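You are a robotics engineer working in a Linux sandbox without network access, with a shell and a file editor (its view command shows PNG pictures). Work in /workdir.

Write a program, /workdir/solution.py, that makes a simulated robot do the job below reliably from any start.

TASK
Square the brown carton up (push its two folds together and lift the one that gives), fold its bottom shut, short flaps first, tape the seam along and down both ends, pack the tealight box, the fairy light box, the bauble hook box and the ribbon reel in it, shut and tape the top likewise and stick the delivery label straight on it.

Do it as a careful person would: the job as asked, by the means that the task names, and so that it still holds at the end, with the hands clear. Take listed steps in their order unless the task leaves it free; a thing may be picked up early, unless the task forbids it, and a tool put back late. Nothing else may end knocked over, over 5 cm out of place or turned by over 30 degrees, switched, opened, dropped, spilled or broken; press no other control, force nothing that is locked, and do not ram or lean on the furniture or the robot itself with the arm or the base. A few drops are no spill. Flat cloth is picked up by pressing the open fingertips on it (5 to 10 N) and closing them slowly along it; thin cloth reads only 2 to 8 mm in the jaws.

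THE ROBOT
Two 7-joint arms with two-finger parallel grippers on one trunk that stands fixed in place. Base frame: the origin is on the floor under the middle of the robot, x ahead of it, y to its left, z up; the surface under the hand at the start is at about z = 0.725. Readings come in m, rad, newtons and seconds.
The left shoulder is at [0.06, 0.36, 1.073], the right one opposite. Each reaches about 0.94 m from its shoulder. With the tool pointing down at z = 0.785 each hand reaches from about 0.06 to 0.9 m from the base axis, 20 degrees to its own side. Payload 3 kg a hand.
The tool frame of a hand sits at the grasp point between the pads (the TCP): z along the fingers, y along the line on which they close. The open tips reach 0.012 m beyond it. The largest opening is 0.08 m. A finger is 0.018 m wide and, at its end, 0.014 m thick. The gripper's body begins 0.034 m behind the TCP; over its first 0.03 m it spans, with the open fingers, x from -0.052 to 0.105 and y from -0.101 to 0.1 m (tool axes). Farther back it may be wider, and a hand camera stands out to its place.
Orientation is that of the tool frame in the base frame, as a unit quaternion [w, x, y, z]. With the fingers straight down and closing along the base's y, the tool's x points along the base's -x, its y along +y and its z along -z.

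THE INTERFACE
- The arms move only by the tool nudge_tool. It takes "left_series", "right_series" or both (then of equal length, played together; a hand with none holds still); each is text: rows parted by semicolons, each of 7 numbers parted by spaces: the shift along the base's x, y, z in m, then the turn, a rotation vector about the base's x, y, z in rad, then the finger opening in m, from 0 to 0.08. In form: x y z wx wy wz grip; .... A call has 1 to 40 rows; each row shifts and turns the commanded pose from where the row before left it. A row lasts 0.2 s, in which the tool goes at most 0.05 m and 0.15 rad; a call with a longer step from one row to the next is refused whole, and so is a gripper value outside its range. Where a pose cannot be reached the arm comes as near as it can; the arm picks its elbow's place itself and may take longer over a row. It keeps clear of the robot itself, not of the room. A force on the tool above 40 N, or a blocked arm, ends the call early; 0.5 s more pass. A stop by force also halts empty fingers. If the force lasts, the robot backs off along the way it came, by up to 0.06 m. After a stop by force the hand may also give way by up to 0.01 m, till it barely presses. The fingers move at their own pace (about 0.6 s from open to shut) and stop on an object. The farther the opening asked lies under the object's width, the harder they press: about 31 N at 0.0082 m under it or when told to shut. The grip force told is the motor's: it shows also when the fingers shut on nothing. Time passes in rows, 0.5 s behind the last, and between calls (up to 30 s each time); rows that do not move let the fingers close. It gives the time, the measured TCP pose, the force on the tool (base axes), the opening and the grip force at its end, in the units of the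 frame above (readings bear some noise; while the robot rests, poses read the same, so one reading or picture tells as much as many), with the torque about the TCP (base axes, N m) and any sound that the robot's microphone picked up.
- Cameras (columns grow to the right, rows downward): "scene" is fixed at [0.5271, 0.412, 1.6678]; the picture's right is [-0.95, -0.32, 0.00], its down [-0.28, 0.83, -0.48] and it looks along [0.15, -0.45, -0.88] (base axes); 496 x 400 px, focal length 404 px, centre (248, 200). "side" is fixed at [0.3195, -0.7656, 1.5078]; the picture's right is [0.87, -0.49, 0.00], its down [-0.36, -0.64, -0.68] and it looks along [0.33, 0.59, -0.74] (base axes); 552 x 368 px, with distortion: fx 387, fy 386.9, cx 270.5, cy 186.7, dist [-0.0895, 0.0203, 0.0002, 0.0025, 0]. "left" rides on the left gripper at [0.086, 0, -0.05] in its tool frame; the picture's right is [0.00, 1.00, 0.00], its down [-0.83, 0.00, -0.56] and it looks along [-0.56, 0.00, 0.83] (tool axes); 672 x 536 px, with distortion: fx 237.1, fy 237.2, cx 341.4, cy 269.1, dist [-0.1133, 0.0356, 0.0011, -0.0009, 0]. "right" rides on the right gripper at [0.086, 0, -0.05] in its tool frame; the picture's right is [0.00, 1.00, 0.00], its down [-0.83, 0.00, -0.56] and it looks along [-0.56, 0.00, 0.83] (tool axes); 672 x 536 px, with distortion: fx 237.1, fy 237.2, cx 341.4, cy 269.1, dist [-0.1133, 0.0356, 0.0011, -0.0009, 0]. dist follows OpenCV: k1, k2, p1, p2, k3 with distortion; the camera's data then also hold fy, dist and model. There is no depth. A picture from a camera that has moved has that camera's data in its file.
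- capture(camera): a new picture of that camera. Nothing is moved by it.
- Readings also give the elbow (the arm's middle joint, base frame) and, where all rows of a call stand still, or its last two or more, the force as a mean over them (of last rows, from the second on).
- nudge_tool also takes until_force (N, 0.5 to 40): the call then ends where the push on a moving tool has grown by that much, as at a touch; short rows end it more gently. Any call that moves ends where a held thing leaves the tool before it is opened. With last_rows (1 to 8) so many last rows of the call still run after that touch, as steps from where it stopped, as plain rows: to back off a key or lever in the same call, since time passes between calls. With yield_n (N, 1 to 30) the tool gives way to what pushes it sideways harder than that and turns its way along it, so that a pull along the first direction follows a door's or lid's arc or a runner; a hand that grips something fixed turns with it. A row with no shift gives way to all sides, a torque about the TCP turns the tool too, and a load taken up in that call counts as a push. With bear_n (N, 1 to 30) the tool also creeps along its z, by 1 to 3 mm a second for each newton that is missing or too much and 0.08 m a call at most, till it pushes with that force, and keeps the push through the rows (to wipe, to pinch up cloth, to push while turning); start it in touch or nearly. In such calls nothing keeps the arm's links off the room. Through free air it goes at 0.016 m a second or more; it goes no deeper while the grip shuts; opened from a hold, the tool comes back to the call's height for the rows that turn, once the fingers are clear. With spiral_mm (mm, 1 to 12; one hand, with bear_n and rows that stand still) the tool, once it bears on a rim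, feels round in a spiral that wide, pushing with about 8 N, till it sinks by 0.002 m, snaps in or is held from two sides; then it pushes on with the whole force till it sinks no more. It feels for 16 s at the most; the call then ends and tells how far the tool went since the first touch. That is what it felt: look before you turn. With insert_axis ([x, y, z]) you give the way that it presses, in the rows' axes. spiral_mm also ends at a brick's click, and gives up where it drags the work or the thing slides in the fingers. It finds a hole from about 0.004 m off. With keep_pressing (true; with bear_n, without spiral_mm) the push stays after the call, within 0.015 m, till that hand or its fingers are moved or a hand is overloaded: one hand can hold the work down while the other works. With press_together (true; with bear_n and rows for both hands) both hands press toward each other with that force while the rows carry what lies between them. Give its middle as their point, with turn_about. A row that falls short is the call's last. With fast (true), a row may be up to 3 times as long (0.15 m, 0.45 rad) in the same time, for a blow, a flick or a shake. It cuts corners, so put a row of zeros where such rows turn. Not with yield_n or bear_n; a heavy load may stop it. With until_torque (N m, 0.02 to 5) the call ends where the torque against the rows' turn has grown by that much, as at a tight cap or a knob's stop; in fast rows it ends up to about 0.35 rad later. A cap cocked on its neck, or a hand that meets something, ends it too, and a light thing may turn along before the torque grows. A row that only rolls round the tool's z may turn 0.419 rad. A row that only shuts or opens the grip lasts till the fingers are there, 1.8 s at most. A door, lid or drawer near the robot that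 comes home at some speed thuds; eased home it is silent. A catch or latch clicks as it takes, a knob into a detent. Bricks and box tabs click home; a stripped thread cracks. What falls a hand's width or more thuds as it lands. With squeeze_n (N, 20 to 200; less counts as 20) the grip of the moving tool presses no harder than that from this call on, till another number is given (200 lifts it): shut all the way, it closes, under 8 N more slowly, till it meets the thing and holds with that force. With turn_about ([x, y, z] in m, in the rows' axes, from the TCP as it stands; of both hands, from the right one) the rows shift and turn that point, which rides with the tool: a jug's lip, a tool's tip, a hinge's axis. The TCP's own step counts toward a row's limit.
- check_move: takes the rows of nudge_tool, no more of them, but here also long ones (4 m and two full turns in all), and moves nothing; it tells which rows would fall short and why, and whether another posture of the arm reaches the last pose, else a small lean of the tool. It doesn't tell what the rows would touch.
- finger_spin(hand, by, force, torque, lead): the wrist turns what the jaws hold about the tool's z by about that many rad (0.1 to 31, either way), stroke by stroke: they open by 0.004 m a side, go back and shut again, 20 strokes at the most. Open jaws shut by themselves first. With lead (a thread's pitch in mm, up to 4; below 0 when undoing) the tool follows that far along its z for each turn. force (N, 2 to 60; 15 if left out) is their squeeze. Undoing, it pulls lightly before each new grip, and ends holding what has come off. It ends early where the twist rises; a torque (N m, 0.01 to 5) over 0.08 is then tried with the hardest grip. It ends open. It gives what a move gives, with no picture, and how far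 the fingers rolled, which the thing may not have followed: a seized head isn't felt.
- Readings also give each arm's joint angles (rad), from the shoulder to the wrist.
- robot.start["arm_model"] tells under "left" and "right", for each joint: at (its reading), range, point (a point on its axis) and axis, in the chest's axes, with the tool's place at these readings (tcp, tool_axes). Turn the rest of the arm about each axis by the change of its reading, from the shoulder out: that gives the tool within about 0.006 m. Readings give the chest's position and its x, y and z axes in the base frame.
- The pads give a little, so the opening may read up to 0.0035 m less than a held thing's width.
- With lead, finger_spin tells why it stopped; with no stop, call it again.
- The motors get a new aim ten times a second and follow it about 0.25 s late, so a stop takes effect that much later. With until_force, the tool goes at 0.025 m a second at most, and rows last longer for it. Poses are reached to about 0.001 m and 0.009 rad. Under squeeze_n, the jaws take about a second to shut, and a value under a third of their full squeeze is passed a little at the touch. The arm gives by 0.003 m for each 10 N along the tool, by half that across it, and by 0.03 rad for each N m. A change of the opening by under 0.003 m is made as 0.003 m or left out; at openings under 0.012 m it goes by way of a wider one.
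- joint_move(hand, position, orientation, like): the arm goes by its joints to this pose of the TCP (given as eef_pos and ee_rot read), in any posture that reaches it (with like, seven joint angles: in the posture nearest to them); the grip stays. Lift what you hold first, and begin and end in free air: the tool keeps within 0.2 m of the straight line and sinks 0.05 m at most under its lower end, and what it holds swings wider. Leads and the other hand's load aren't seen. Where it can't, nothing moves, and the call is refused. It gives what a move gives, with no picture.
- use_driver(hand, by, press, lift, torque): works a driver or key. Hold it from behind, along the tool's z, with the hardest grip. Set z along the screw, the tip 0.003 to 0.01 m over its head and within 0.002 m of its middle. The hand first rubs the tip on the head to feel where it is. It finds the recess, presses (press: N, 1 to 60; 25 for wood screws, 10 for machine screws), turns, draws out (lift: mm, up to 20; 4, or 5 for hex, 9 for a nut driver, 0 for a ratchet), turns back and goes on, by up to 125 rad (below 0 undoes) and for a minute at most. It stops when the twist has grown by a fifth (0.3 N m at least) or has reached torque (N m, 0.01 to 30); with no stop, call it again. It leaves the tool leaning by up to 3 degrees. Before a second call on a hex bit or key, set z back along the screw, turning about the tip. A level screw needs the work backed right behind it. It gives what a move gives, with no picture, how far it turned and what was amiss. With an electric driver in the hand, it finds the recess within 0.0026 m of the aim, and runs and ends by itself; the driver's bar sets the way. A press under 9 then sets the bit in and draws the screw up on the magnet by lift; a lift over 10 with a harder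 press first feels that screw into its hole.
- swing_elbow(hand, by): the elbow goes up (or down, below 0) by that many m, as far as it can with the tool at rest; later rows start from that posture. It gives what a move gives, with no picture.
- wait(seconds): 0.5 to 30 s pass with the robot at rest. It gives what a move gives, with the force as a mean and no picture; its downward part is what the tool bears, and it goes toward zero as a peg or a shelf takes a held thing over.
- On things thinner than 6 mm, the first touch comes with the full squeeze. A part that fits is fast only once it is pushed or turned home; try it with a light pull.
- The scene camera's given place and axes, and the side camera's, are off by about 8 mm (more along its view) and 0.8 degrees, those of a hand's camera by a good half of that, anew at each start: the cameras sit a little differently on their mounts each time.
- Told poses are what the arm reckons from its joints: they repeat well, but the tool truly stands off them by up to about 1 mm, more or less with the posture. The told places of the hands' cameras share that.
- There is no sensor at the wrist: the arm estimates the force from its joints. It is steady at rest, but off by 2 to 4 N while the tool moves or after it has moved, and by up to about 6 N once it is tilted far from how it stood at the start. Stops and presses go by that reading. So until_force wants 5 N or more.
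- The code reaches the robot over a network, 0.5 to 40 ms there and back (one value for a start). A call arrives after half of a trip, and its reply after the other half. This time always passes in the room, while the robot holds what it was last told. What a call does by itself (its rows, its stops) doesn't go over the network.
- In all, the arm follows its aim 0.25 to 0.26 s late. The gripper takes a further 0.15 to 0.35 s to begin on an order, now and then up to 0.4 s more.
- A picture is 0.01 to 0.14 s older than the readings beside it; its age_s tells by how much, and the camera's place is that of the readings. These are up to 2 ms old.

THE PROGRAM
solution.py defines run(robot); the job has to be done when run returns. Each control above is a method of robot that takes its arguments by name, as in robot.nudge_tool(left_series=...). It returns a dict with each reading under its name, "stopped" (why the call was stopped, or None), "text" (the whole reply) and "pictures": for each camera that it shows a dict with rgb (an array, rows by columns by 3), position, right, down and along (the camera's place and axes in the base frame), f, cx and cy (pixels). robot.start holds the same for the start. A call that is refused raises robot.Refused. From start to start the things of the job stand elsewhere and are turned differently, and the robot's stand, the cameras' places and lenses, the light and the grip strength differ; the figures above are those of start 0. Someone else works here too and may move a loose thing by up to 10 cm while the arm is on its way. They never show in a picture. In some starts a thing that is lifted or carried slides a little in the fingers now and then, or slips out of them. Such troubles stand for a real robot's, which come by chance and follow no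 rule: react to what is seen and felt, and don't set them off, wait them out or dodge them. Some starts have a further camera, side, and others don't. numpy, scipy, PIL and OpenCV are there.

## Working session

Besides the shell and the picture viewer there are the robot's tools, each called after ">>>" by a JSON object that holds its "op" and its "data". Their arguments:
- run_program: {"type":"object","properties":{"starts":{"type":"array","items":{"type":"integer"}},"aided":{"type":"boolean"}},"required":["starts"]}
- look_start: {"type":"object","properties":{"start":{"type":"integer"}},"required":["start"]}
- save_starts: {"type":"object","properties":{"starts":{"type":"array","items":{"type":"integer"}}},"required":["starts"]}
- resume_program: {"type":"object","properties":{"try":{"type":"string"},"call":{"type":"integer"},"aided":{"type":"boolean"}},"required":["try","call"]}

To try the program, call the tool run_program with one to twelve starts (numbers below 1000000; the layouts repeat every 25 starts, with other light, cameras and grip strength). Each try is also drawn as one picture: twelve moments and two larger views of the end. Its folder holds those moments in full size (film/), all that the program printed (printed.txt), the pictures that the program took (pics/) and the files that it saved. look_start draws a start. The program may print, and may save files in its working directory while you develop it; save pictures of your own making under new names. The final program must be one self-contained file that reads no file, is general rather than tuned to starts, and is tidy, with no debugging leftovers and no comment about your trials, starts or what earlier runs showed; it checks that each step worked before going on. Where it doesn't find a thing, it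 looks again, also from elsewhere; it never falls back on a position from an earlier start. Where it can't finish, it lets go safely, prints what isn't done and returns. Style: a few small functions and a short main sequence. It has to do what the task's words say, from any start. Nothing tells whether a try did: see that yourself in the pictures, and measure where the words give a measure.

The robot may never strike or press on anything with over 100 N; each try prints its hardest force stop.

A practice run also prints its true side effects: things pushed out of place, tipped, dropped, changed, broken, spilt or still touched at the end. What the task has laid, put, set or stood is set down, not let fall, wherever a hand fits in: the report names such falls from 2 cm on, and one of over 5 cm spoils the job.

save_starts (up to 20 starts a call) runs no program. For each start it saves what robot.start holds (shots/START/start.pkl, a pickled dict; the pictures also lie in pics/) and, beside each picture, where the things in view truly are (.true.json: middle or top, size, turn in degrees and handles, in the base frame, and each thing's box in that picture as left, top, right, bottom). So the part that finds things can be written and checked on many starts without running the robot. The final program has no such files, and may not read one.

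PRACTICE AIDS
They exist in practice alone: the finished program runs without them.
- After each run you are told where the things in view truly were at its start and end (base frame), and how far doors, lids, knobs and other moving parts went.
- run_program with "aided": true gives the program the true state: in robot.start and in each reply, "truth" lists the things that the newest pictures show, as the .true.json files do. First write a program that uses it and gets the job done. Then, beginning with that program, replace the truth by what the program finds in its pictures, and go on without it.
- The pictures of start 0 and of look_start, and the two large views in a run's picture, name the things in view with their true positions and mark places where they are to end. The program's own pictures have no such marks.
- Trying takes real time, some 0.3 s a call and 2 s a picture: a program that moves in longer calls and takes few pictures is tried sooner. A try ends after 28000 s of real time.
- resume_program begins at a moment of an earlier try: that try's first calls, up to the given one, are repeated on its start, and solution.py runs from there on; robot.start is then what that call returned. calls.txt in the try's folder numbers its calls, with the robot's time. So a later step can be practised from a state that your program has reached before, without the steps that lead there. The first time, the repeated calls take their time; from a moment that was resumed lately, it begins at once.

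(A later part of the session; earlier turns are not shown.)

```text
truly, at the start (base frame, m): brown carton middle [0.654, -0.071, 0.727], turned -82.0 degrees; tealight box middle [0.686, 0.255, 0.743], turned -172.0 degrees; brown carton inside top [0.609, -0.078, 0.803], turned -82.0 degrees; fairy light box middle [0.867, 0.334, 0.745], turned -11.0 degrees; bauble hook box middle [0.922, 0.177, 0.737], turned 25.0 degrees; ribbon reel middle [0.759, 0.137, 0.74], turned -106.0 degrees; delivery label middle [0.889, -0.619, 0.8], turned -105.0 degrees; brown carton back bottom flap middle [0.588, -0.232, 0.736], turned to 0.0 degrees (shut 90.0, open 0.0); brown carton back wall middle [0.675, -0.219, 0.736], turned to 178.0 degrees (shut 90.0, open 0.0); brown carton front bottom flap middle [0.566, -0.084, 0.727], turned to 0.0 degrees (shut 90.0, open 0.0); brown carton left bottom flap middle [0.564, -0.049, 0.733], turned to 0.0 degrees (shut 90.0, open 0.0); brown carton left wall middle [0.648, -0.036, 0.733], turned to 2.0 degrees (shut 90.0, open 0.0); brown carton back top flap middle [0.763, -0.206, 0.736], turned to 0.0 degrees (shut 90.0, open 0.0); brown carton front top flap middle [0.741, -0.058, 0.727], turned to 0.0 degrees (shut 90.0, open 0.0); brown carton left top flap middle [0.732, -0.024, 0.733], turned to 0.0 degrees (shut 90.0, open 0.0)
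truly, at the end (base frame, m): brown carton middle [0.65, -0.064, 0.777], turned -8.0 degrees; tealight box middle [0.666, -0.145, 0.749], turned -103.0 degrees; fairy light box middle [0.607, -0.138, 0.752], turned 86.0 degrees; bauble hook box middle [0.645, -0.103, 0.781], turned 82.0 degrees; ribbon reel middle [0.636, -0.172, 0.784], turned -84.0 degrees; delivery label middle [0.631, -0.108, 0.83], turned -99.0 degrees; red tape gun middle [0.832, -0.434, 0.754], turned 2.0 degrees; brown carton back top flap middle [0.633, -0.178, 0.828], turned to 90.0 degrees (shut 90.0, open 0.0); brown carton back wall middle [0.627, -0.216, 0.777], turned to 90.1 degrees (shut 90.0, open 0.0); label feeder middle [0.914, -0.625, 0.762], turned -105.0 degrees; brown carton right top flap middle [0.711, -0.15, 0.824], turned to 89.9 degrees (shut 90.0, open 0.0); brown carton left top flap middle [0.566, -0.129, 0.824], turned to 89.9 degrees (shut 90.0, open 0.0); wooden gift tray middle [0.756, 0.69, 0.74], turned -90.0 degrees
truly, parts that move: brown carton back bottom flap turns from 90 (shut) to 0 (open) degrees: 0 at the start, -98.4 to 90.3 on the way, 90 at the end; brown carton back wall turns from 90 (shut) to 0 (open) degrees: 178 at the start, 45 to 178 on the way, 90.1 at the end; brown carton front bottom flap turns from 90 (shut) to 0 (open) degrees: 0 at the start, -98.8 to 90.3 on the way, 90 at the end; brown carton left bottom flap turns from 90 (shut) to 0 (open) degrees: 0 at the start, 0 to 101.9 on the way, 89.7 at the end; brown carton left wall turns from 90 (shut) to 0 (open) degrees: 2 at the start, 2 to 135 on the way, 89.9 at the end; brown carton back top flap turns from 90 (shut) to 0 (open) degrees: 0 at the start, -98.6 to 90.3 on the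 way, 90 at the end; brown carton front top flap turns from 90 (shut) to 0 (open) degrees: 0 at the start, -99.2 to 90.3 on the way, 90.2 at the end; brown carton left top flap turns from 90 (shut) to 0 (open) degrees: 0 at the start, -84.9 to 102.2 on the way, 89.9 at the end

start 103: the program ran to its end; ended at 900 s after 458 calls; force stops 0; side effects: none; picture: runs/064_start103/film.png
truly, at the start (base frame, m): brown carton middle [0.701, -0.02, 0.727], turned -90.0 degrees; tealight box middle [0.547, 0.248, 0.743], turned 84.0 degrees; brown carton inside top [0.656, -0.02, 0.803], turned -90.0 degrees; fairy light box middle [0.773, 0.154, 0.745], turned -94.0 degrees; bauble hook box middle [0.855, 0.222, 0.737], turned -100.0 degrees; ribbon reel middle [0.708, 0.301, 0.74], turned -17.0 degrees; delivery label middle [0.801, -0.545, 0.8], turned -90.0 degrees; red tape gun middle [0.725, -0.383, 0.754], turned 5.0 degrees; brown carton back bottom flap middle [0.612, -0.17, 0.736], turned to 0.0 degrees (shut 90.0, open 0.0); brown carton back wall middle [0.701, -0.17, 0.736], turned to 178.0 degrees (shut 90.0, open 0.0); brown carton back top flap middle [0.79, -0.17, 0.736], turned to 0.0 degrees (shut 90.0, open 0.0); brown carton front bottom flap middle [0.612, -0.02, 0.727], turned to 0.0 degrees (shut 90.0, open 0.0); label feeder middle [0.827, -0.545, 0.762], turned -90.0 degrees; brown carton left bottom flap middle [0.616, 0.015, 0.733], turned to 0.0 degrees (shut 90.0, open 0.0); brown carton left wall middle [0.701, 0.015, 0.733], turned to 2.0 degrees (shut 90.0, open 0.0); brown carton front top flap middle [0.79, -0.02, 0.727], turned to 0.0 degrees (shut 90.0, open 0.0)
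truly, at the end (base frame, m): brown carton middle [0.652, -0.06, 0.777], turned -10.0 degrees; tealight box middle [0.67, -0.14, 0.749], turned 74.0 degrees; brown carton inside top [0.639, -0.136, 0.733], turned -10.0 degrees; fairy light box middle [0.609, -0.139, 0.757], turned 83.0 degrees; bauble hook box middle [0.654, -0.104, 0.786], turned 83.0 degrees; ribbon reel middle [0.644, -0.171, 0.789], turned 72.0 degrees; delivery label middle [0.626, -0.104, 0.83], turned -100.0 degrees; red tape gun middle [0.729, -0.383, 0.754], turned 5.0 degrees; label feeder middle [0.827, -0.545, 0.762], turned -90.0 degrees; brown carton back top flap middle [0.638, -0.175, 0.828], turned to 90.1 degrees (shut 90.0, open 0.0); brown carton back wall middle [0.632, -0.212, 0.777], turned to 92.3 degrees (shut 90.0, open 0.0); brown carton right top flap middle [0.714, -0.15, 0.824], turned to 89.9 degrees (shut 90.0, open 0.0)
truly, parts that move: brown carton back bottom flap turns from 90 (shut) to 0 (open) degrees: 0 at the start, -98.9 to 90.3 on the way, 90 at the end; brown carton back wall turns from 90 (shut) to 0 (open) degrees: 178 at the start, 45 to 178 on the way, 92.3 at the end; brown carton back top flap turns from 90 (shut) to 0 (open) degrees: 0 at the start, -99.4 to 90.3 on the way, 90.1 at the end; brown carton front bottom flap turns from 90 (shut) to 0 (open) degrees: 0 at the start, -99.2 to 90.3 on the way, 90 at the end; brown carton left bottom flap turns from 90 (shut) to 0 (open) degrees: 0 at the start, 0 to 104.8 on the way, 89.7 at the end; brown carton left wall turns from 90 (shut) to 0 (open) degrees: 2 at the start, 2 to 135 on the way, 87.7 at the end; brown carton front top flap turns from 90 (shut) to 0 (open) degrees: 0 at the start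, -98.9 to 90.3 on the way, 90.2 at the end; brown carton right bottom flap turns from 90 (shut) to 0 (open) degrees: -0 at the start, -0 to 103.4 on the way, 89.7 at the end
Trouble: a thing has slipped from the hand
Trouble: a thing has slipped from the hand

start 124: the program ran to its end; ended at 855 s after 408 calls; force stops 0; side effects: none; picture: runs/064_start124/film.png
truly, at the start (base frame, m): brown carton middle [0.677, -0.079, 0.727], turned -80.0 degrees; tealight box middle [0.699, 0.331, 0.743], turned -105.0 degrees; brown carton inside top [0.633, -0.087, 0.803], turned -80.0 degrees; fairy light box middle [0.841, 0.04, 0.745], turned -63.0 degrees; bauble hook box middle [0.806, 0.34, 0.737], turned -67.0 degrees; ribbon reel middle [0.788, 0.194, 0.74], turned -11.0 degrees; delivery label middle [0.821, -0.603, 0.8], turned -95.0 degrees; brown carton back bottom flap middle [0.615, -0.242, 0.736], turned to 0.0 degrees (shut 90.0, open 0.0); brown carton right bottom flap middle [0.625, -0.276, 0.729], turned to -0.0 degrees (shut 90.0, open 0.0); brown carton back wall middle [0.703, -0.227, 0.736], turned to 178.0 degrees (shut 90.0, open 0.0); brown carton front bottom flap middle [0.589, -0.095, 0.727], turned to 0.0 degrees (shut 90.0, open 0.0); brown carton left bottom flap middle [0.587, -0.059, 0.733], turned to 0.0 degrees (shut 90.0, open 0.0); brown carton back top flap middle [0.79, -0.211, 0.736], turned to 0.0 degrees (shut 90.0, open 0.0); brown carton left wall middle [0.67, -0.045, 0.733], turned to 2.0 degrees (shut 90.0, open 0.0); brown carton front top flap middle [0.764, -0.064, 0.727], turned to 0.0 degrees (shut 90.0, open 0.0); brown carton left top flap middle [0.754, -0.03, 0.733], turned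 to 0.0 degrees (shut 90.0, open 0.0)
truly, at the end (base frame, m): brown carton middle [0.647, -0.062, 0.777], turned -9.0 degrees; tealight box middle [0.662, -0.143, 0.749], turned -102.0 degrees; brown carton inside top [0.635, -0.138, 0.733], turned -9.0 degrees; fairy light box middle [0.603, -0.14, 0.752], turned 84.0 degrees; bauble hook box middle [0.643, -0.105, 0.781], turned 82.0 degrees; ribbon reel middle [0.633, -0.172, 0.784], turned -10.0 degrees; delivery label middle [0.623, -0.102, 0.83], turned -99.0 degrees; label feeder middle [0.847, -0.605, 0.762], turned -95.0 degrees; red tape gun middle [0.839, -0.402, 0.754], turned 3.0 degrees; brown carton back top flap middle [0.63, -0.176, 0.828], turned to 90.0 degrees (shut 90.0, open 0.0); brown carton back wall middle [0.625, -0.214, 0.777], turned to 90.6 degrees (shut 90.0, open 0.0); brown carton right top flap middle [0.708, -0.149, 0.824], turned to 89.9 degrees (shut 90.0, open 0.0); wooden gift tray middle [0.756, 0.69, 0.74], turned -90.0 degrees; brown carton left top flap middle [0.563, -0.126, 0.824], turned to 89.9 degrees (shut 90.0, open 0.0)
truly, parts that move: brown carton back bottom flap turns from 90 (shut) to 0 (open) degrees: 0 at the start, -99 to 90.3 on the way, 90 at the end; brown carton right bottom flap turns from 90 (shut) to 0 (open) degrees: -0 at the start, -0 to 104.7 on the way, 89.7 at the end; brown carton back wall turns from 90 (shut) to 0 (open) degrees: 178 at the start, 45 to 178 on the way, 90.6 at the end; brown carton front bottom flap turns from 90 (shut) to 0 (open) degrees: 0 at the start, -99.1 to 90.3 on the way, 90 at the end; brown carton left bottom flap turns from 90 (shut) to 0 (open) degrees: 0 at the start, 0 to 103.3 on the way, 89.7 at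 the end; brown carton back top flap turns from 90 (shut) to 0 (open) degrees: 0 at the start, -98.7 to 90.3 on the way, 90 at the end; brown carton left wall turns from 90 (shut) to 0 (open) degrees: 2 at the start, 2 to 135 on the way, 89.4 at the end; brown carton front top flap turns from 90 (shut) to 0 (open) degrees: 0 at the start, -98 to 90.3 on the way, 90.2 at the end

start 134: the program ran to its end; ended at 1486 s after 654 calls; force stops 0; side effects: none; picture: runs/064_start134/film.png
truly, at the start (base frame, m): brown carton middle [0.701, -0.12, 0.727], turned -90.0 degrees; tealight box middle [0.596, 0.233, 0.743], turned -2.0 degrees; brown carton inside top [0.656, -0.12, 0.803], turned -90.0 degrees; fairy light box middle [0.793, 0.208, 0.745], turned -32.0 degrees; bauble hook box middle [0.687, 0.152, 0.737], turned -144.0 degrees; ribbon reel middle [0.883, -0.035, 0.74], turned -20.0 degrees; delivery label middle [0.801, -0.645, 0.8], turned -90.0 degrees; brown carton back bottom flap middle [0.612, -0.27, 0.736], turned to 0.0 degrees (shut 90.0, open 0.0); brown carton right bottom flap middle [0.616, -0.305, 0.729], turned to -0.0 degrees (shut 90.0, open 0.0); brown carton back wall middle [0.701, -0.27, 0.736], turned to 178.0 degrees (shut 90.0, open 0.0); brown carton right wall middle [0.701, -0.305, 0.729], turned to 2.0 degrees (shut 90.0, open 0.0); brown carton front bottom flap middle [0.612, -0.12, 0.727], turned to 0.0 degrees (shut 90.0, open 0.0); brown carton left bottom flap middle [0.616, -0.085, 0.733], turned to 0.0 degrees (shut 90.0, open 0.0); brown carton back top flap middle [0.79, -0.27, 0.736], turned to 0.0 degrees (shut 90.0, open 0.0); brown carton left wall middle [0.701, -0.085, 0.733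], turned to 2.0 degrees (shut 90.0, open 0.0); red tape gun middle [0.725, -0.483, 0.754], turned 5.0 degrees
truly, at the end (base frame, m): brown carton middle [0.648, -0.064, 0.851], turned 173.0 degrees; tealight box middle [0.596, 0.233, 0.743], turned -2.0 degrees; brown carton inside top [0.639, -0.14, 0.896], turned 173.0 degrees; fairy light box middle [0.793, 0.208, 0.745], turned -32.0 degrees; bauble hook box middle [0.687, 0.152, 0.737], turned -144.0 degrees; ribbon reel middle [0.601, 0.141, 0.74], turned -4.0 degrees; delivery label middle [0.801, -0.645, 0.8], turned -90.0 degrees; red tape gun middle [0.73, -0.482, 0.754], turned 5.0 degrees; brown carton back wall middle [0.63, -0.216, 0.851], turned to 90.2 degrees (shut 90.0, open 0.0); brown carton back bottom flap middle [0.634, -0.179, 0.902], turned to 90.1 degrees (shut 90.0, open 0.0); label feeder middle [0.827, -0.645, 0.762], turned -90.0 degrees; brown carton left bottom flap middle [0.712, -0.149, 0.898], turned to 90.0 degrees (shut 90.0, open 0.0); wooden gift tray middle [0.706, 0.64, 0.74], turned -90.0 degrees; brown carton right bottom flap middle [0.566, -0.131, 0.898], turned to 90.0 degrees (shut 90.0, open 0.0); brown carton back top flap middle [0.63, -0.215, 0.763], turned to 1.6 degrees (shut 90.0, open 0.0); brown carton left wall middle [0.75, -0.154, 0.851], turned to 89.8 degrees (shut 90.0, open 0.0)
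truly, parts that move: brown carton back bottom flap turns from 90 (shut) to 0 (open) degrees: 0 at the start, -99.1 to 90.3 on the way, 90.1 at the end; brown carton right bottom flap turns from 90 (shut) to 0 (open) degrees: -0 at the start, -0 to 104.6 on the way, 90 at the end; brown carton back wall turns from 90 (shut) to 0 (open) degrees: 178 at the start, 45 to 178 on the way, 90.2 at the end; brown carton right wall turns from 90 (shut) to 0 (open) degrees: 2 at the start, 2 to 135 on the way, 89.8 at the end; brown carton front bottom flap turns from 90 (shut) to 0 (open) degrees: 0 at the start, -99.4 to 90.4 on the way, 90.3 at the end; brown carton left bottom flap turns from 90 (shut) to 0 (open) degrees: 0 at the start, 0 to 103.2 on the way, 90 at the end; brown carton back top flap turns from 90 (shut) to 0 (open) degrees: 0 at the start, -1.1 to 3.3 on the way, 1.6 at the end; brown carton left wall turns from 90 (shut) to 0 (open) degrees: 2 at the start, 2 to 135 on the way, 89.8 at the end
Trouble: a thing has slipped from the hand
Trouble: the tape does not cover the seam and both ends
Trouble: a thing has slipped from the hand
Trouble: a thing has slipped from the hand
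Trouble: a thing has slipped from the hand
Trouble: the tape does not cover the seam and both ends
Not done tape the bottom

start 129: the program ran to its end; ended at 904 s after 446 calls; force stops 0; side effects: none; picture: runs/064_start129/film.png
truly, at the start (base frame, m): brown carton middle [0.653, -0.114, 0.727], turned -96.0 degrees; tealight box middle [0.686, 0.087, 0.743], turned 111.0 degrees; brown carton inside top [0.608, -0.11, 0.803], turned -96.0 degrees; fairy light box middle [0.709, 0.247, 0.745], turned 48.0 degrees; bauble hook box middle [0.9, 0.131, 0.737], turned -139.0 degrees; ribbon reel middle [0.927, 0.247, 0.74], turned -41.0 degrees; delivery label middle [0.877, -0.644, 0.8], turned -104.0 degrees; brown carton back bottom flap middle [0.55, -0.255, 0.736], turned to 0.0 degrees (shut 90.0, open 0.0); brown carton back wall middle [0.638, -0.264, 0.736], turned to 178.0 degrees (shut 90.0, open 0.0); brown carton right bottom flap middle [0.55, -0.29, 0.729], turned to -0.0 degrees (shut 90.0, open 0.0); brown carton right wall middle [0.635, -0.299, 0.729], turned to 2.0 degrees (shut 90.0, open 0.0); brown carton back top flap middle [0.727, -0.272, 0.736], turned to 0.0 degrees (shut 90.0, open 0.0); brown carton left bottom flap middle [0.572, -0.071, 0.733], turned to 0.0 degrees (shut 90.0, open 0.0); red tape gun middle [0.725, -0.478, 0.754], turned -4.0 degrees; brown carton left wall middle [0.656, -0.079, 0.733], turned to 2.0 degrees (shut 90.0, open 0.0); brown carton front bottom flap middle [0.564, -0.106, 0.727], turned to 0.0 degrees (shut 90.0, open 0.0)
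truly, at the end (base frame, m): brown carton middle [0.648, -0.062, 0.777], turned -7.0 degrees; tealight box middle [0.667, -0.14, 0.749], turned -101.0 degrees; brown carton inside top [0.639, -0.138, 0.733], turned -7.0 degrees; fairy light box middle [0.606, -0.137, 0.752], turned 87.0 degrees; bauble hook box middle [0.644, -0.102, 0.781], turned -97.0 degrees; ribbon reel middle [0.637, -0.172, 0.784], turned -16.0 degrees; delivery label middle [0.623, -0.106, 0.83], turned -97.0 degrees; red tape gun middle [0.727, -0.478, 0.754], turned -5.0 degrees; brown carton back top flap middle [0.634, -0.177, 0.828], turned to 90.0 degrees (shut 90.0, open 0.0); brown carton back wall middle [0.63, -0.215, 0.777], turned to 90.2 degrees (shut 90.0, open 0.0); wooden gift tray middle [0.706, 0.64, 0.74], turned -90.0 degrees; label feeder middle [0.902, -0.65, 0.762], turned -104.0 degrees; brown carton right top flap middle [0.712, -0.148, 0.824], turned to 89.9 degrees (shut 90.0, open 0.0); brown carton left top flap middle [0.566, -0.13, 0.824], turned to 89.9 degrees (shut 90.0, open 0.0)
truly, parts that move: brown carton back bottom flap turns from 90 (shut) to 0 (open) degrees: 0 at the start, -98.9 to 90.3 on the way, 90 at the end; brown carton back wall turns from 90 (shut) to 0 (open) degrees: 178 at the start, 45 to 178 on the way, 90.2 at the end; brown carton right bottom flap turns from 90 (shut) to 0 (open) degrees: -0 at the start, -0 to 104.7 on the way, 89.7 at the end; brown carton right wall turns from 90 (shut) to 0 (open) degrees: 2 at the start, 2 to 135 on the way, 89.8 at the end; brown carton back top flap turns from 90 (shut) to 0 (open) degrees: 0 at the start, -99.4 to 90.3 on the way, 90 at the end; brown carton left bottom flap turns from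 90 (shut) to 0 (open) degrees: 0 at the start, 0 to 104 on the way, 89.7 at the end; brown carton left wall turns from 90 (shut) to 0 (open) degrees: 2 at the start, 2 to 135 on the way, 89.8 at the end; brown carton front bottom flap turns from 90 (shut) to 0 (open) degrees: 0 at the start, -99.2 to 90.3 on the way, 90 at the end
Trouble: a thing has slipped from the hand

start 130: the program ran to its end; ended at 996 s after 509 calls; force stops 0; side effects: none; picture: runs/064_start130/film.png
truly, at the start (base frame, m): brown carton middle [0.699, 0.025, 0.727], turned -78.0 degrees; tealight box middle [0.911, 0.275, 0.743], turned -5.0 degrees; brown carton inside top [0.656, 0.016, 0.803], turned -78.0 degrees; fairy light box middle [0.671, 0.214, 0.745], turned 38.0 degrees; bauble hook box middle [0.881, 0.095, 0.737], turned -91.0 degrees; ribbon reel middle [0.808, 0.358, 0.74], turned 74.0 degrees; delivery label middle [0.719, -0.607, 0.8], turned -83.0 degrees; brown carton back bottom flap middle [0.645, -0.14, 0.736], turned to 0.0 degrees (shut 90.0, open 0.0); brown carton back wall middle [0.731, -0.121, 0.736], turned to 178.0 degrees (shut 90.0, open 0.0); brown carton back top flap middle [0.818, -0.102, 0.736], turned to 0.0 degrees (shut 90.0, open 0.0); brown carton front bottom flap middle [0.612, 0.006, 0.727], turned to 0.0 degrees (shut 90.0, open 0.0); brown carton left bottom flap middle [0.609, 0.041, 0.733], turned to 0.0 degrees (shut 90.0, open 0.0); brown carton left wall middle [0.692, 0.06, 0.733], turned to 2.0 degrees (shut 90.0, open 0.0); brown carton front top flap middle [0.786, 0.044, 0.727], turned to 0.0 degrees (shut 90.0, open 0.0); red tape gun middle [0.771, -0.409, 0.754], turned 10.0 degrees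; brown carton left top flap middle [0.775, 0.078, 0.733], turned to 0.0 degrees (shut 90.0, open 0.0)
truly, at the end (base frame, m): brown carton middle [0.651, -0.056, 0.777], turned -12.0 degrees; tealight box middle [0.666, -0.139, 0.749], turned 73.0 degrees; brown carton inside top [0.636, -0.131, 0.733], turned -12.0 degrees; fairy light box middle [0.604, -0.129, 0.752], turned 83.0 degrees; bauble hook box middle [0.648, -0.099, 0.781], turned 81.0 degrees; ribbon reel middle [0.635, -0.167, 0.784], turned -6.0 degrees; delivery label middle [0.627, -0.101, 0.83], turned -101.0 degrees; label feeder middle [0.745, -0.604, 0.762], turned -83.0 degrees; red tape gun middle [0.776, -0.406, 0.754], turned 11.0 degrees; brown carton back top flap middle [0.634, -0.17, 0.828], turned to 90.0 degrees (shut 90.0, open 0.0); brown carton back wall middle [0.626, -0.207, 0.777], turned to 92.4 degrees (shut 90.0, open 0.0); brown carton right top flap middle [0.711, -0.148, 0.824], turned to 89.9 degrees (shut 90.0, open 0.0); wooden gift tray middle [0.756, 0.69, 0.74], turned -90.0 degrees
truly, parts that move: brown carton back bottom flap turns from 90 (shut) to 0 (open) degrees: 0 at the start, -99.8 to 90.3 on the way, 90 at the end; brown carton back wall turns from 90 (shut) to 0 (open) degrees: 178 at the start, 45 to 178 on the way, 92.4 at the end; brown carton back top flap turns from 90 (shut) to 0 (open) degrees: 0 at the start, -99.5 to 90.3 on the way, 90 at the end; brown carton front bottom flap turns from 90 (shut) to 0 (open) degrees: 0 at the start, -99.8 to 90.4 on the way, 90 at the end; brown carton left bottom flap turns from 90 (shut) to 0 (open) degrees: 0 at the start, 0 to 105 on the way, 89.7 at the end; brown carton left wall turns from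 90 (shut) to 0 (open) degrees: 2 at the start, 2 to 135 on the way, 87.6 at the end; brown carton front top flap turns from 90 (shut) to 0 (open) degrees: 0 at the start, -98.2 to 90.4 on the way, 90.2 at the end; brown carton left top flap turns from 90 (shut) to 0 (open) degrees: 0 at the start, -83.4 to 102.2 on the way, 89.9 at the end
Trouble: a thing has slipped from the hand
Trouble: the tealight box is not where it was
Trouble: a thing has slipped from the hand

start 135: the program ran to its end; ended at 887 s after 432 calls; force stops 0; side effects: none; picture: runs/064_start135/film.png
truly, at the start (base frame, m): brown carton middle [0.701, -0.12, 0.727], turned -90.0 degrees; tealight box middle [0.582, 0.083, 0.743], turned -46.0 degrees; brown carton inside top [0.656, -0.12, 0.803], turned -90.0 degrees; fairy light box middle [0.77, 0.295, 0.745], turned 66.0 degrees; bauble hook box middle [0.895, -0.08, 0.737], turned 174.0 degrees; ribbon reel middle [0.888, 0.175, 0.74], turned 135.0 degrees; delivery label middle [0.801, -0.645, 0.8], turned -90.0 degrees; brown carton back bottom flap middle [0.612, -0.27, 0.736], turned to 0.0 degrees (shut 90.0, open 0.0); brown carton right bottom flap middle [0.616, -0.305, 0.729], turned to -0.0 degrees (shut 90.0, open 0.0); brown carton front bottom flap middle [0.612, -0.12, 0.727], turned to 0.0 degrees (shut 90.0, open 0.0); brown carton left bottom flap middle [0.616, -0.085, 0.733], turned to 0.0 degrees (shut 90.0, open 0.0); brown carton back wall middle [0.701, -0.27, 0.736], turned to 178.0 degrees (shut 90.0, open 0.0); brown carton right wall middle [0.701, -0.305, 0.729], turned to 2.0 degrees (shut 90.0, open 0.0); brown carton left wall middle [0.701, -0.085, 0.733], turned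 to 2.0 degrees (shut 90.0, open 0.0); brown carton left top flap middle [0.786, -0.085, 0.733], turned to 0.0 degrees (shut 90.0, open 0.0); brown carton back top flap middle [0.79, -0.27, 0.736], turned to 0.0 degrees (shut 90.0, open 0.0)
truly, at the end (base frame, m): brown carton middle [0.652, -0.062, 0.777], turned -9.0 degrees; tealight box middle [0.67, -0.147, 0.749], turned 75.0 degrees; brown carton inside top [0.641, -0.137, 0.733], turned -9.0 degrees; fairy light box middle [0.609, -0.139, 0.752], turned 86.0 degrees; bauble hook box middle [0.649, -0.103, 0.781], turned -98.0 degrees; ribbon reel middle [0.639, -0.172, 0.784], turned 57.0 degrees; delivery label middle [0.626, -0.105, 0.83], turned -99.0 degrees; red tape gun middle [0.729, -0.482, 0.754], turned 4.0 degrees; label feeder middle [0.827, -0.645, 0.762], turned -90.0 degrees; brown carton back top flap middle [0.637, -0.176, 0.828], turned to 90.1 degrees (shut 90.0, open 0.0); brown carton back wall middle [0.631, -0.214, 0.777], turned to 90.8 degrees (shut 90.0, open 0.0); wooden gift tray middle [0.706, 0.64, 0.74], turned -90.0 degrees; brown carton right top flap middle [0.714, -0.149, 0.824], turned to 89.9 degrees (shut 90.0, open 0.0); brown carton left top flap middle [0.569, -0.126, 0.824], turned to 89.9 degrees (shut 90.0, open 0.0)
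truly, parts that move: brown carton back bottom flap turns from 90 (shut) to 0 (open) degrees: 0 at the start, -97.9 to 90.3 on the way, 90 at the end; brown carton right bottom flap turns from 90 (shut) to 0 (open) degrees: -0 at the start, -0 to 104 on the way, 89.7 at the end; brown carton front bottom flap turns from 90 (shut) to 0 (open) degrees: 0 at the start, -98.2 to 90.3 on the way, 90 at the end; brown carton left bottom flap turns from 90 (shut) to 0 (open) degrees: 0 at the start, 0 to 103.7 on the way, 89.7 at the end; brown carton back wall turns from 90 (shut) to 0 (open) degrees: 178 at the start, 45 to 178 on the way, 90.8 at the end; brown carton right wall turns from 90 (shut) to 0 (open) degrees: 2 at the start, 2 to 135 on the way, 89.2 at the end; brown carton left wall turns from 90 (shut) to 0 (open) degrees: 2 at the start, 2 to 135 on the way, 89.2 at the end; brown carton left top flap turns from 90 (shut) to 0 (open) degrees: 0 at the start, -84.7 to 102 on the way, 89.9 at the end
Trouble: a thing has slipped from the hand

start 136: the program ran to its end; ended at 817 s after 387 calls; force stops 0; side effects: none; picture: runs/064_start136/film.png
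truly, at the start (base frame, m): brown carton middle [0.701, -0.07, 0.727], turned -90.0 degrees; tealight box middle [0.601, 0.147, 0.743], turned -17.0 degrees; brown carton inside top [0.656, -0.07, 0.803], turned -90.0 degrees; fairy light box middle [0.682, 0.303, 0.745], turned -131.0 degrees; bauble hook box middle [0.743, 0.112, 0.737], turned 51.0 degrees; ribbon reel middle [0.895, 0.112, 0.74], turned 29.0 degrees; delivery label middle [0.801, -0.595, 0.8], turned -90.0 degrees; brown carton back bottom flap middle [0.612, -0.22, 0.736], turned to 0.0 degrees (shut 90.0, open 0.0); brown carton back wall middle [0.701, -0.22, 0.736], turned to 178.0 degrees (shut 90.0, open 0.0); red tape gun middle [0.725, -0.433, 0.754], turned 5.0 degrees; brown carton back top flap middle [0.79, -0.22, 0.736], turned to 0.0 degrees (shut 90.0, open 0.0); brown carton front bottom flap middle [0.612, -0.07, 0.727], turned to 0.0 degrees (shut 90.0, open 0.0); brown carton left bottom flap middle [0.616, -0.035, 0.733], turned to 0.0 degrees (shut 90.0, open 0.0); brown carton left wall middle [0.701, -0.035, 0.733], turned to 2.0 degrees (shut 90.0, open 0.0); brown carton front top flap middle [0.79, -0.07, 0.727], turned to 0.0 degrees (shut 90.0, open 0.0); brown carton left top flap middle [0.786, -0.035, 0.733], turned to 0.0 degrees (shut 90.0, open 0.0)
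truly, at the end (base frame, m): brown carton middle [0.647, -0.06, 0.777], turned -8.0 degrees; tealight box middle [0.663, -0.138, 0.749], turned 77.0 degrees; brown carton inside top [0.636, -0.136, 0.733], turned -8.0 degrees; fairy light box middle [0.603, -0.137, 0.752], turned 86.0 degrees; bauble hook box middle [0.646, -0.1, 0.781], turned 83.0 degrees; ribbon reel middle [0.634, -0.17, 0.784], turned 111.0 degrees; delivery label middle [0.625, -0.105, 0.83], turned -97.0 degrees; red tape gun middle [0.727, -0.433, 0.754], turned 5.0 degrees; label feeder middle [0.828, -0.595, 0.762], turned -90.0 degrees; brown carton back top flap middle [0.631, -0.175, 0.828], turned to 90.1 degrees (shut 90.0, open 0.0); brown carton back wall middle [0.626, -0.213, 0.777], turned to 90.1 degrees (shut 90.0, open 0.0); brown carton right top flap middle [0.709, -0.146, 0.824], turned to 89.9 degrees (shut 90.0, open 0.0); wooden gift tray middle [0.706, 0.69, 0.74], turned -90.0 degrees; brown carton left top flap middle [0.563, -0.127, 0.824], turned to 89.9 degrees (shut 90.0, open 0.0)
truly, parts that move: brown carton back bottom flap turns from 90 (shut) to 0 (open) degrees: 0 at the start, -98.7 to 90.3 on the way, 90 at the end; brown carton back wall turns from 90 (shut) to 0 (open) degrees: 178 at the start, 45 to 178 on the way, 90.1 at the end; brown carton back top flap turns from 90 (shut) to 0 (open) degrees: 0 at the start, -98.7 to 90.3 on the way, 90.1 at the end; brown carton front bottom flap turns from 90 (shut) to 0 (open) degrees: 0 at the start, -99.5 to 90.3 on the way, 90 at the end; brown carton left bottom flap turns from 90 (shut) to 0 (open) degrees: 0 at the start, 0 to 103.4 on the way, 89.7 at the end; brown carton left wall turns from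 90 (shut) to 0 (open) degrees: 2 at the start, 2 to 135 on the way, 89.9 at the end; brown carton front top flap turns from 90 (shut) to 0 (open) degrees: 0 at the start, -98.1 to 90.3 on the way, 90.2 at the end; brown carton left top flap turns from 90 (shut) to 0 (open) degrees: 0 at the start, -84.5 to 102.7 on the way, 89.9 at the end

start 148: the program ran to its end; ended at 832 s after 402 calls; force stops 0; side effects: none; picture: runs/064_start148/film.png
truly, at the start (base frame, m): brown carton middle [0.696, -0.049, 0.727], turned -75.0 degrees; tealight box middle [0.69, 0.162, 0.743], turned -128.0 degrees; brown carton inside top [0.653, -0.061, 0.803], turned -75.0 degrees; fairy light box middle [0.903, 0.326, 0.745], turned -43.0 degrees; bauble hook box middle [0.845, 0.205, 0.737], turned -99.0 degrees; ribbon reel middle [0.756, 0.33, 0.74], turned -84.0 degrees; delivery label middle [0.734, -0.639, 0.8], turned -78.0 degrees; brown carton back bottom flap middle [0.649, -0.217, 0.736], turned to 0.0 degrees (shut 90.0, open 0.0); brown carton front bottom flap middle [0.61, -0.072, 0.727], turned to 0.0 degrees (shut 90.0, open 0.0); brown carton left bottom flap middle [0.605, -0.037, 0.733], turned to 0.0 degrees (shut 90.0, open 0.0); brown carton left wall middle [0.687, -0.016, 0.733], turned to 2.0 degrees (shut 90.0, open 0.0); brown carton left top flap middle [0.77, 0.006, 0.733], turned to 0.0 degrees (shut 90.0, open 0.0); brown carton back wall middle [0.735, -0.194, 0.736], turned to 178.0 degrees (shut 90.0, open 0.0); brown carton front top flap middle [0.782, -0.027, 0.727], turned to 0.0 degrees (shut 90.0, open 0.0); brown carton back top flap middle [0.82, -0.172, 0.736], turned to 0.0 degrees (shut 90.0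, open 0.0)
truly, at the end (base frame, m): brown carton middle [0.643, -0.062, 0.777], turned -7.0 degrees; tealight box middle [0.662, -0.141, 0.749], turned -102.0 degrees; brown carton inside top [0.634, -0.138, 0.733], turned -7.0 degrees; fairy light box middle [0.601, -0.139, 0.752], turned 88.0 degrees; bauble hook box middle [0.644, -0.102, 0.781], turned -96.0 degrees; ribbon reel middle [0.631, -0.172, 0.784], turned -40.0 degrees; delivery label middle [0.623, -0.106, 0.83], turned -97.0 degrees; label feeder middle [0.76, -0.634, 0.762], turned -78.0 degrees; red tape gun middle [0.79, -0.421, 0.754], turned 16.0 degrees; brown carton back top flap middle [0.629, -0.177, 0.828], turned to 90.0 degrees (shut 90.0, open 0.0); brown carton back wall middle [0.624, -0.214, 0.777], turned to 90.1 degrees (shut 90.0, open 0.0); brown carton right top flap middle [0.707, -0.147, 0.824], turned to 89.9 degrees (shut 90.0, open 0.0); brown carton left top flap middle [0.561, -0.129, 0.824], turned to 89.9 degrees (shut 90.0, open 0.0); wooden gift tray middle [0.756, 0.69, 0.74], turned -90.0 degrees
truly, parts that move: brown carton back bottom flap turns from 90 (shut) to 0 (open) degrees: 0 at the start, -99.8 to 90.3 on the way, 90 at the end; brown carton front bottom flap turns from 90 (shut) to 0 (open) degrees: 0 at the start, -98.4 to 90.3 on the way, 90 at the end; brown carton left bottom flap turns from 90 (shut) to 0 (open) degrees: 0 at the start, 0 to 105 on the way, 89.7 at the end; brown carton left wall turns from 90 (shut) to 0 (open) degrees: 2 at the start, 2 to 135 on the way, 89.9 at the end; brown carton left top flap turns from 90 (shut) to 0 (open) degrees: 0 at the start, -83.1 to 101.8 on the way, 89.9 at the end; brown carton back wall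 turns from 90 (shut) to 0 (open) degrees: 178 at the start, 45 to 178 on the way, 90.1 at the end; brown carton front top flap turns from 90 (shut) to 0 (open) degrees: 0 at the start, -97.5 to 90.3 on the way, 90.2 at the end; brown carton back top flap turns from 90 (shut) to 0 (open) degrees: 0 at the start, -99.1 to 90.3 on the way, 90 at the end
```

```bash
cd /workdir; ls runs | tail -30; cat runs/064_start154/log.txt | cut -c1-220 | tail -120
```

```text
062_start147
062_start148
062_start149
062_start150
062_start151
062_start152
063_start153
063_start154
063_start155
063_start156
063_start157
063_start158
063_start159
063_start160
063_start161
063_start162
063_start163
063_start174
064_start103
064_start124
064_start129
064_start130
064_start134
064_start135
064_start136
064_start142
064_start148
064_start154
064_start159
064_start162
   sight carton 2 1.63 [ 0.6455 -0.1403 -7.7368] [-1.  1.  2.  3.  5.]
== 7 open the top call 349 t=736.5
   sight carton 2 1.41 [ 0.6454 -0.1395 -8.2927] [-1.  1. -1.  2.  1.]
   swept [0.5 4.  2.4] [-1.  -2.9  3.1]
   sight carton 2 1.51 [ 0.6455 -0.1394 -8.572 ] [ -3.   1.   0. -51. -55.]
   swept [-0.1 -0.6  4.2] [ 2.6 -1.1  1.8]
   sight carton 2 1.56 [ 0.6421 -0.1393 -8.8647] [ -2. -43. -42. -56. -57.]
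== 8 pack the tealight box call 368 t=774.7
   sight tealight box 1 1.62 [  0.6003   0.2593 -88.9084] 
   sight tealight box 1 1.81 [  0.6005   0.2581 -89.0252] 
   picked tealight box 0.0413 0.042
   sight carton 1 1.36 [ 0.6438 -0.1352 -9.2347] [ -1. -42. -42. -56. -59.]
   in [-0.4  0.8 -1.9] 0.0 0.0413
   sight carton 1 1.49 [ 0.6427 -0.1354 -9.2424] [ -2. -42. -42. -58. -60.]
   sight tealight box 1 1.6 [ 0.6706 -0.1373 75.289 ] 
   sight tealight box 1 1.04 [ 0.6704 -0.1407 75.8143] 
== 9 pack the fairy light box call 387 t=801.9
   sight fairy light box 1 1.84 [ 0.7098  0.2485 47.7907] 
   sight fairy light box 1 1.82 [ 0.7103  0.249  47.734 ] 
   picked fairy light box 0.049 0.05
   sight carton 1 1.49 [ 0.6415 -0.1354 -8.9594] [ -2. -42. -42. -58. -61.]
   in [-0.3 -1.   0.3] 0.0 0.049
   sight carton 1 1.44 [ 0.6449 -0.1366 -9.0762] [ -1. -42. -42. -58. -61.]
   sight fairy light box 1 1.58 [  0.6134  -0.1378 -94.6376] 
   sight fairy light box 1 1.04 [  0.6126  -0.1358 -94.9137] 
== 10 pack the bauble hook box call 406 t=825.2
   sight bauble hook box 1 1.82 [ 0.7052  0.3394 -8.3389] 
   sight bauble hook box 1 1.66 [ 0.7058  0.34   -8.4844] 
   picked bauble hook box 0.0438 0.045
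   sight carton 1 1.41 [  0.644   -0.138  -10.0338] [ -2. -42. -43. -58. -60.]
   in [-0.6  0.5  0. ] 0.0 0.0438
   sight carton 1 1.38 [  0.6438  -0.1381 -10.297 ] [ -3. -42. -44. -57. -61.]
   sight bauble hook box 1 0.96 [ 0.6515 -0.0959 81.8865] 
   sight bauble hook box 1 1.74 [ 0.6529 -0.1055 79.8815] 
== 11 pack the ribbon reel call 425 t=849.6
   sight ribbon reel 1 1.71 [ 0.8     0.3406 19.5   ] 
   sight ribbon reel 1 1.82 [ 0.7996  0.341  19.5   ] 
   picked ribbon reel 0.0549 0.056
   sight carton 1 1.54 [ 0.644  -0.135  -8.7764] [ -1. -43. -44. -59. -61.]
   in [-0.7 -0.5 -0.6] 0.0 0.0549
   sight carton 1 1.6 [ 0.6448 -0.135  -8.655 ] [ -1. -43. -44. -59. -62.]
   sight ribbon reel 1 1.15 [ 0.6481 -0.1639 -0.5   ] 
   sight ribbon reel 1 1.66 [ 0.6423 -0.1724 -0.5   ] 
== 12 fold the top shut call 446 t=885.2
   sight carton 2 1.4 [ 0.6451 -0.1393 -9.2059] [ -1. -43. -47. -53. -53.]
   swept [ 1.6 -0.2  4.6] [-3.1 -1.   2.6]
   sight carton 2 1.59 [  0.6412  -0.1333 -11.06  ] [ -2.  62.  62. -56. -57.]
   sight carton 2 1.52 [  0.6415  -0.1338 -11.0376] [ -2.  62.  63. -56. -55.]
   hold [1.2 0.3 1.5]
   A down [ 0.  -2.2  8.3]
   sight carton 2 1.6 [  0.6412  -0.1325 -11.7228] [-2. 89. 89. 50. 49.]
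== 13 tape the top call 473 t=960.4
   untangle right [-2.225, -0.489, 1.822, 1.869, 0.513, 1.196, -0.579]
   sight carton 1 1.63 [  0.6425  -0.131  -11.471 ] [-1. 89. 89. 49. 48.]
   pressed [-5.5  2.9 19.3]
   sight tape gun 1 1.77 [ 0.7638 -0.4718 -4.4636] 
   sight tape gun 1 1.72 [ 0.7629 -0.471  -4.1853] 
   at gun [-1.3 -0.3  1. ] (array([-0.5, -0.1,  0.1]), array([-0.6, -0.3, -1.9]))
   gun 0.0221 21.8 (array([ 0.8, -0.6,  0.1]), array([ 0.8, -0.5,  0.7]))
   roll [ 0.132 -0.047 10.     0.008] 27 [ 0.1 -1.6 -5.4] 0.16 0.0221 (array([-0. ,  0.7, -0.8]), array([ 1.4,  1.5, -1.3])) 
   roll [ 0.116 -0.044 10.     0.004] 6 [ 4.3 -1.7 -5.6] -0.43 0.0222 (array([ 1.9, -1.4, -0.1]), array([ 5.7, -2.2, -1.5])) heard: rip
   roll [ 0.11   0.001 10.     0.004] 13 [ 3.9 -2.6 -5.6] -0.46 0.0227 (array([ 2.1, -1.3,  0. ]), array([ 5.8, -2.1, -1.3])) heard: rip
   roll [ 0.074  0.008 -4.     0.004] 26 [ 2.7 -0.9 10. ] 0.12 0.0221 (array([ 1.6, -1. ,  6.8]), array([ 3.3, -0.1,  6.6])) heard: rip, rip
   steady [-2.1  2.7 14.3]
   roll [-0.106  0.008 -6.     0.008] 25 [ 3.3 -2.8 20.4] -0.08 0.0221 (array([ 2.9, -0.9,  7.2]), array([6.1, 0.2, 7. ])) heard: rip, rip, rip, rip
   roll [ -0.116  -0.007 -62.      0.004] 21 [-5.1 -1.2 -5.9] 0.85 0.0237 (array([-0.3, -0.1, -0.9]), array([-2.7,  1. , -4.1])) 
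   roll [ -0.112  -0.033 -62.      0.004] 8 [-2.1 -1.  -5.4] 0.91 0.0245 (array([-0.2, -0.5, -0.9]), array([-2. , -0. , -3.3])) 
   roll [ -0.122  -0.044 -30.      0.001] 19 [-5.4  0.  -1.7] 0.68 0.0238 (array([-1.2,  0.4,  0.4]), array([-2.1,  1.7, -0. ])) heard: snap
   roll [ -0.158  -0.044 -30.      0.009] 6 [ 0.4 -1.4 -4.9] 0.4 0.0224 (array([ 0.7, -0.7, -0.3]), array([ 1.1, -0.3, -0.2])) 
   gun back 0.0221 [ 1.1 -0.2 -5. ] (array([ 0.2, -0.8,  0.2]), array([ 0.4,  0. , -0.3])) 
   sight tape gun 1 1.81 [ 0.7639 -0.4731 -4.1797] 
   sight carton 2 1.69 [  0.6415  -0.1319 -11.5264] [-2. 90. 90. 90. 90.]
   taped [1. 0. 1.] [46, 80]
Trouble: the tape does not cover the seam and both ends
   ['attempt:1846', 'tape:1318', 'require:33'] 1061.6
   untangle right [-2.171, -0.627, 1.705, 1.862, 0.654, 1.258, -0.668]
   sight carton 8 1.6 [  0.6418  -0.1324 -11.3933] [-2. 90. 90. 90. 90.]
   sight carton 8 0.73 [  0.6565  -0.1309 -10.2649] [1. 0. 0. 0. 0.]
   sight carton 8 1.6 [  0.6419  -0.1325 -11.3633] [-2. 90. 90. 90. 90.]
   sight tape gun 8 1.75 [ 0.7636 -0.472  -4.1404] 
   sight label 8 1.71 [  0.8756  -0.6421 -14.3614] 
   sight carton 2 1.66 [  0.6415  -0.1323 -11.529 ] [-2. 90. 90. 90. 90.]
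   taped [1. 0. 1.] [47, 80]
   sight carton 1 1.6 [  0.6438  -0.1312 -11.6156] [-2. 90. 90. 90. 90.]
   pressed [-6.8  7.3 22.4]
   sight tape gun 1 1.78 [ 0.7633 -0.4731 -4.1669] 
   sight tape gun 1 1.71 [ 0.7621 -0.4723 -3.9092] 
   at gun [-1.4 -1.1  2.5] (array([-0.5,  0.5,  1.3]), array([-0.4,  1.1, -0.7]))
   gun 0.0221 21.8 (array([-0.1, -0.3, -0.6]), array([-0.3, -0.7, -1.2]))
   roll [ 0.132 -0.047 10.     0.008] 27 [-1.  -1.3 -6.1] 0.19 0.0221 (array([-0.1, -0.6, -0.8]), array([ 0.5,  0.1, -1. ])) 
   roll [ 0.116 -0.044 10.     0.004] 6 [ 4.2 -1.7 -6.5] -0.51 0.0222 (array([ 1. , -1.5,  0.8]), array([ 4.9, -1.9, -0.6])) heard: rip
   roll [ 0.11   0.001 10.     0.004] 13 [ 4.2 -1.7 -5.2] -0.38 0.0229 (array([ 1. , -1.4,  0.2]), array([ 4.9, -2.5, -1.2])) 
   roll [ 0.074  0.008 -4.     0.004] 26 [ 3.3 -2.2 11.7] 0.11 0.0221 (array([ 0.6, -0.2,  7.6]), array([2.1, 0.9, 7.4])) heard: snap, rip, rip
   steady [-5.7  3.  15.1]
   roll [-0.106  0.008 -6.     0.008] 25 [ 3.  -1.5 19.3] -0.08 0.0221 (array([ 2.3, -0.9,  7.7]), array([ 5.3, -0.1,  7.5])) heard: rip, rip, rip, rip
   roll [ -0.116  -0.007 -62.      0.004] 21 [-5.3 -0.3 -6.8] 0.86 0.0237 (array([-1. , -0.3, -1.2]), array([-3.5,  0.9, -4.6])) heard: rip
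   roll [ -0.112  -0.033 -62.      0.004] 8 [-3.3 -0.3 -6.1] 0.89 0.0242 (array([-1.3,  0.1, -1.3]), array([-3.8,  1.4, -4.7])) 
   roll [ -0.122  -0.044 -30.      0.001] 19 [-5.7  0.7 -2.5] 0.73 0.0237 (array([-1.8, -0.4,  0.3]), array([-2.7,  0.4, -0.1])) heard: snap
   roll [ -0.158  -0.044 -30.      0.009] 6 [-0.2 -1.  -6.1] 0.35 0.0227 (array([ 0.1, -0.6, -0.8]), array([ 0.7, -0.6, -0.6])) 
   gun back 0.0221 [ 0.2 -0.2 -3.6] (array([0.1, 0.7, 0.2]), array([-0.1,  0.1, -0.3])) 
   sight tape gun 1 1.83 [ 0.7642 -0.4722 -4.5996] 
   sight carton 2 1.67 [  0.6434  -0.1333 -11.119 ] [-2. 90. 90. 90. 90.]
   taped [1. 1. 1.] [76, 80]
== 14 stick the label on call 595 t=1208.9
   sight label 1 1.81 [  0.8765  -0.6429 -13.9002] 
   slope 33 [  0.87651408  -0.64291466 -13.9002174 ]
   sight label 1 0.02 [  0.8765  -0.6429 -13.9002] 
   sight carton 1 1.54 [  0.6442  -0.1316 -11.2388] [-2. 90. 90. 90. 90.]
   pinned [ 1.9 -1.6  9.7]
   untangle right [-2.157, -0.733, 1.634, 1.855, 0.77, 1.318, -0.737]
   sight carton 2 1.47 [  0.6428  -0.1325 -11.0426] [-2. 90. 90. 90. 90.]
   sight label 2 1.52 [  0.6304  -0.0993 -11.1114] 
   dab [-2.5 -1.5  6.4]
   dab [-2.9 -1.8  6.3]
   dab [-2.3 -1.6  6.4]
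   sight carton 2 1.47 [  0.6428  -0.133  -10.8729] [-2. 90. 90. 90. 90.]
   sight label 2 1.57 [  0.6314  -0.0992 -11.0652] 
   label skew -0.19228774525642223
== 15 put the tape gun back call 639 t=1291.4
== end call 639 t=1291.4
```

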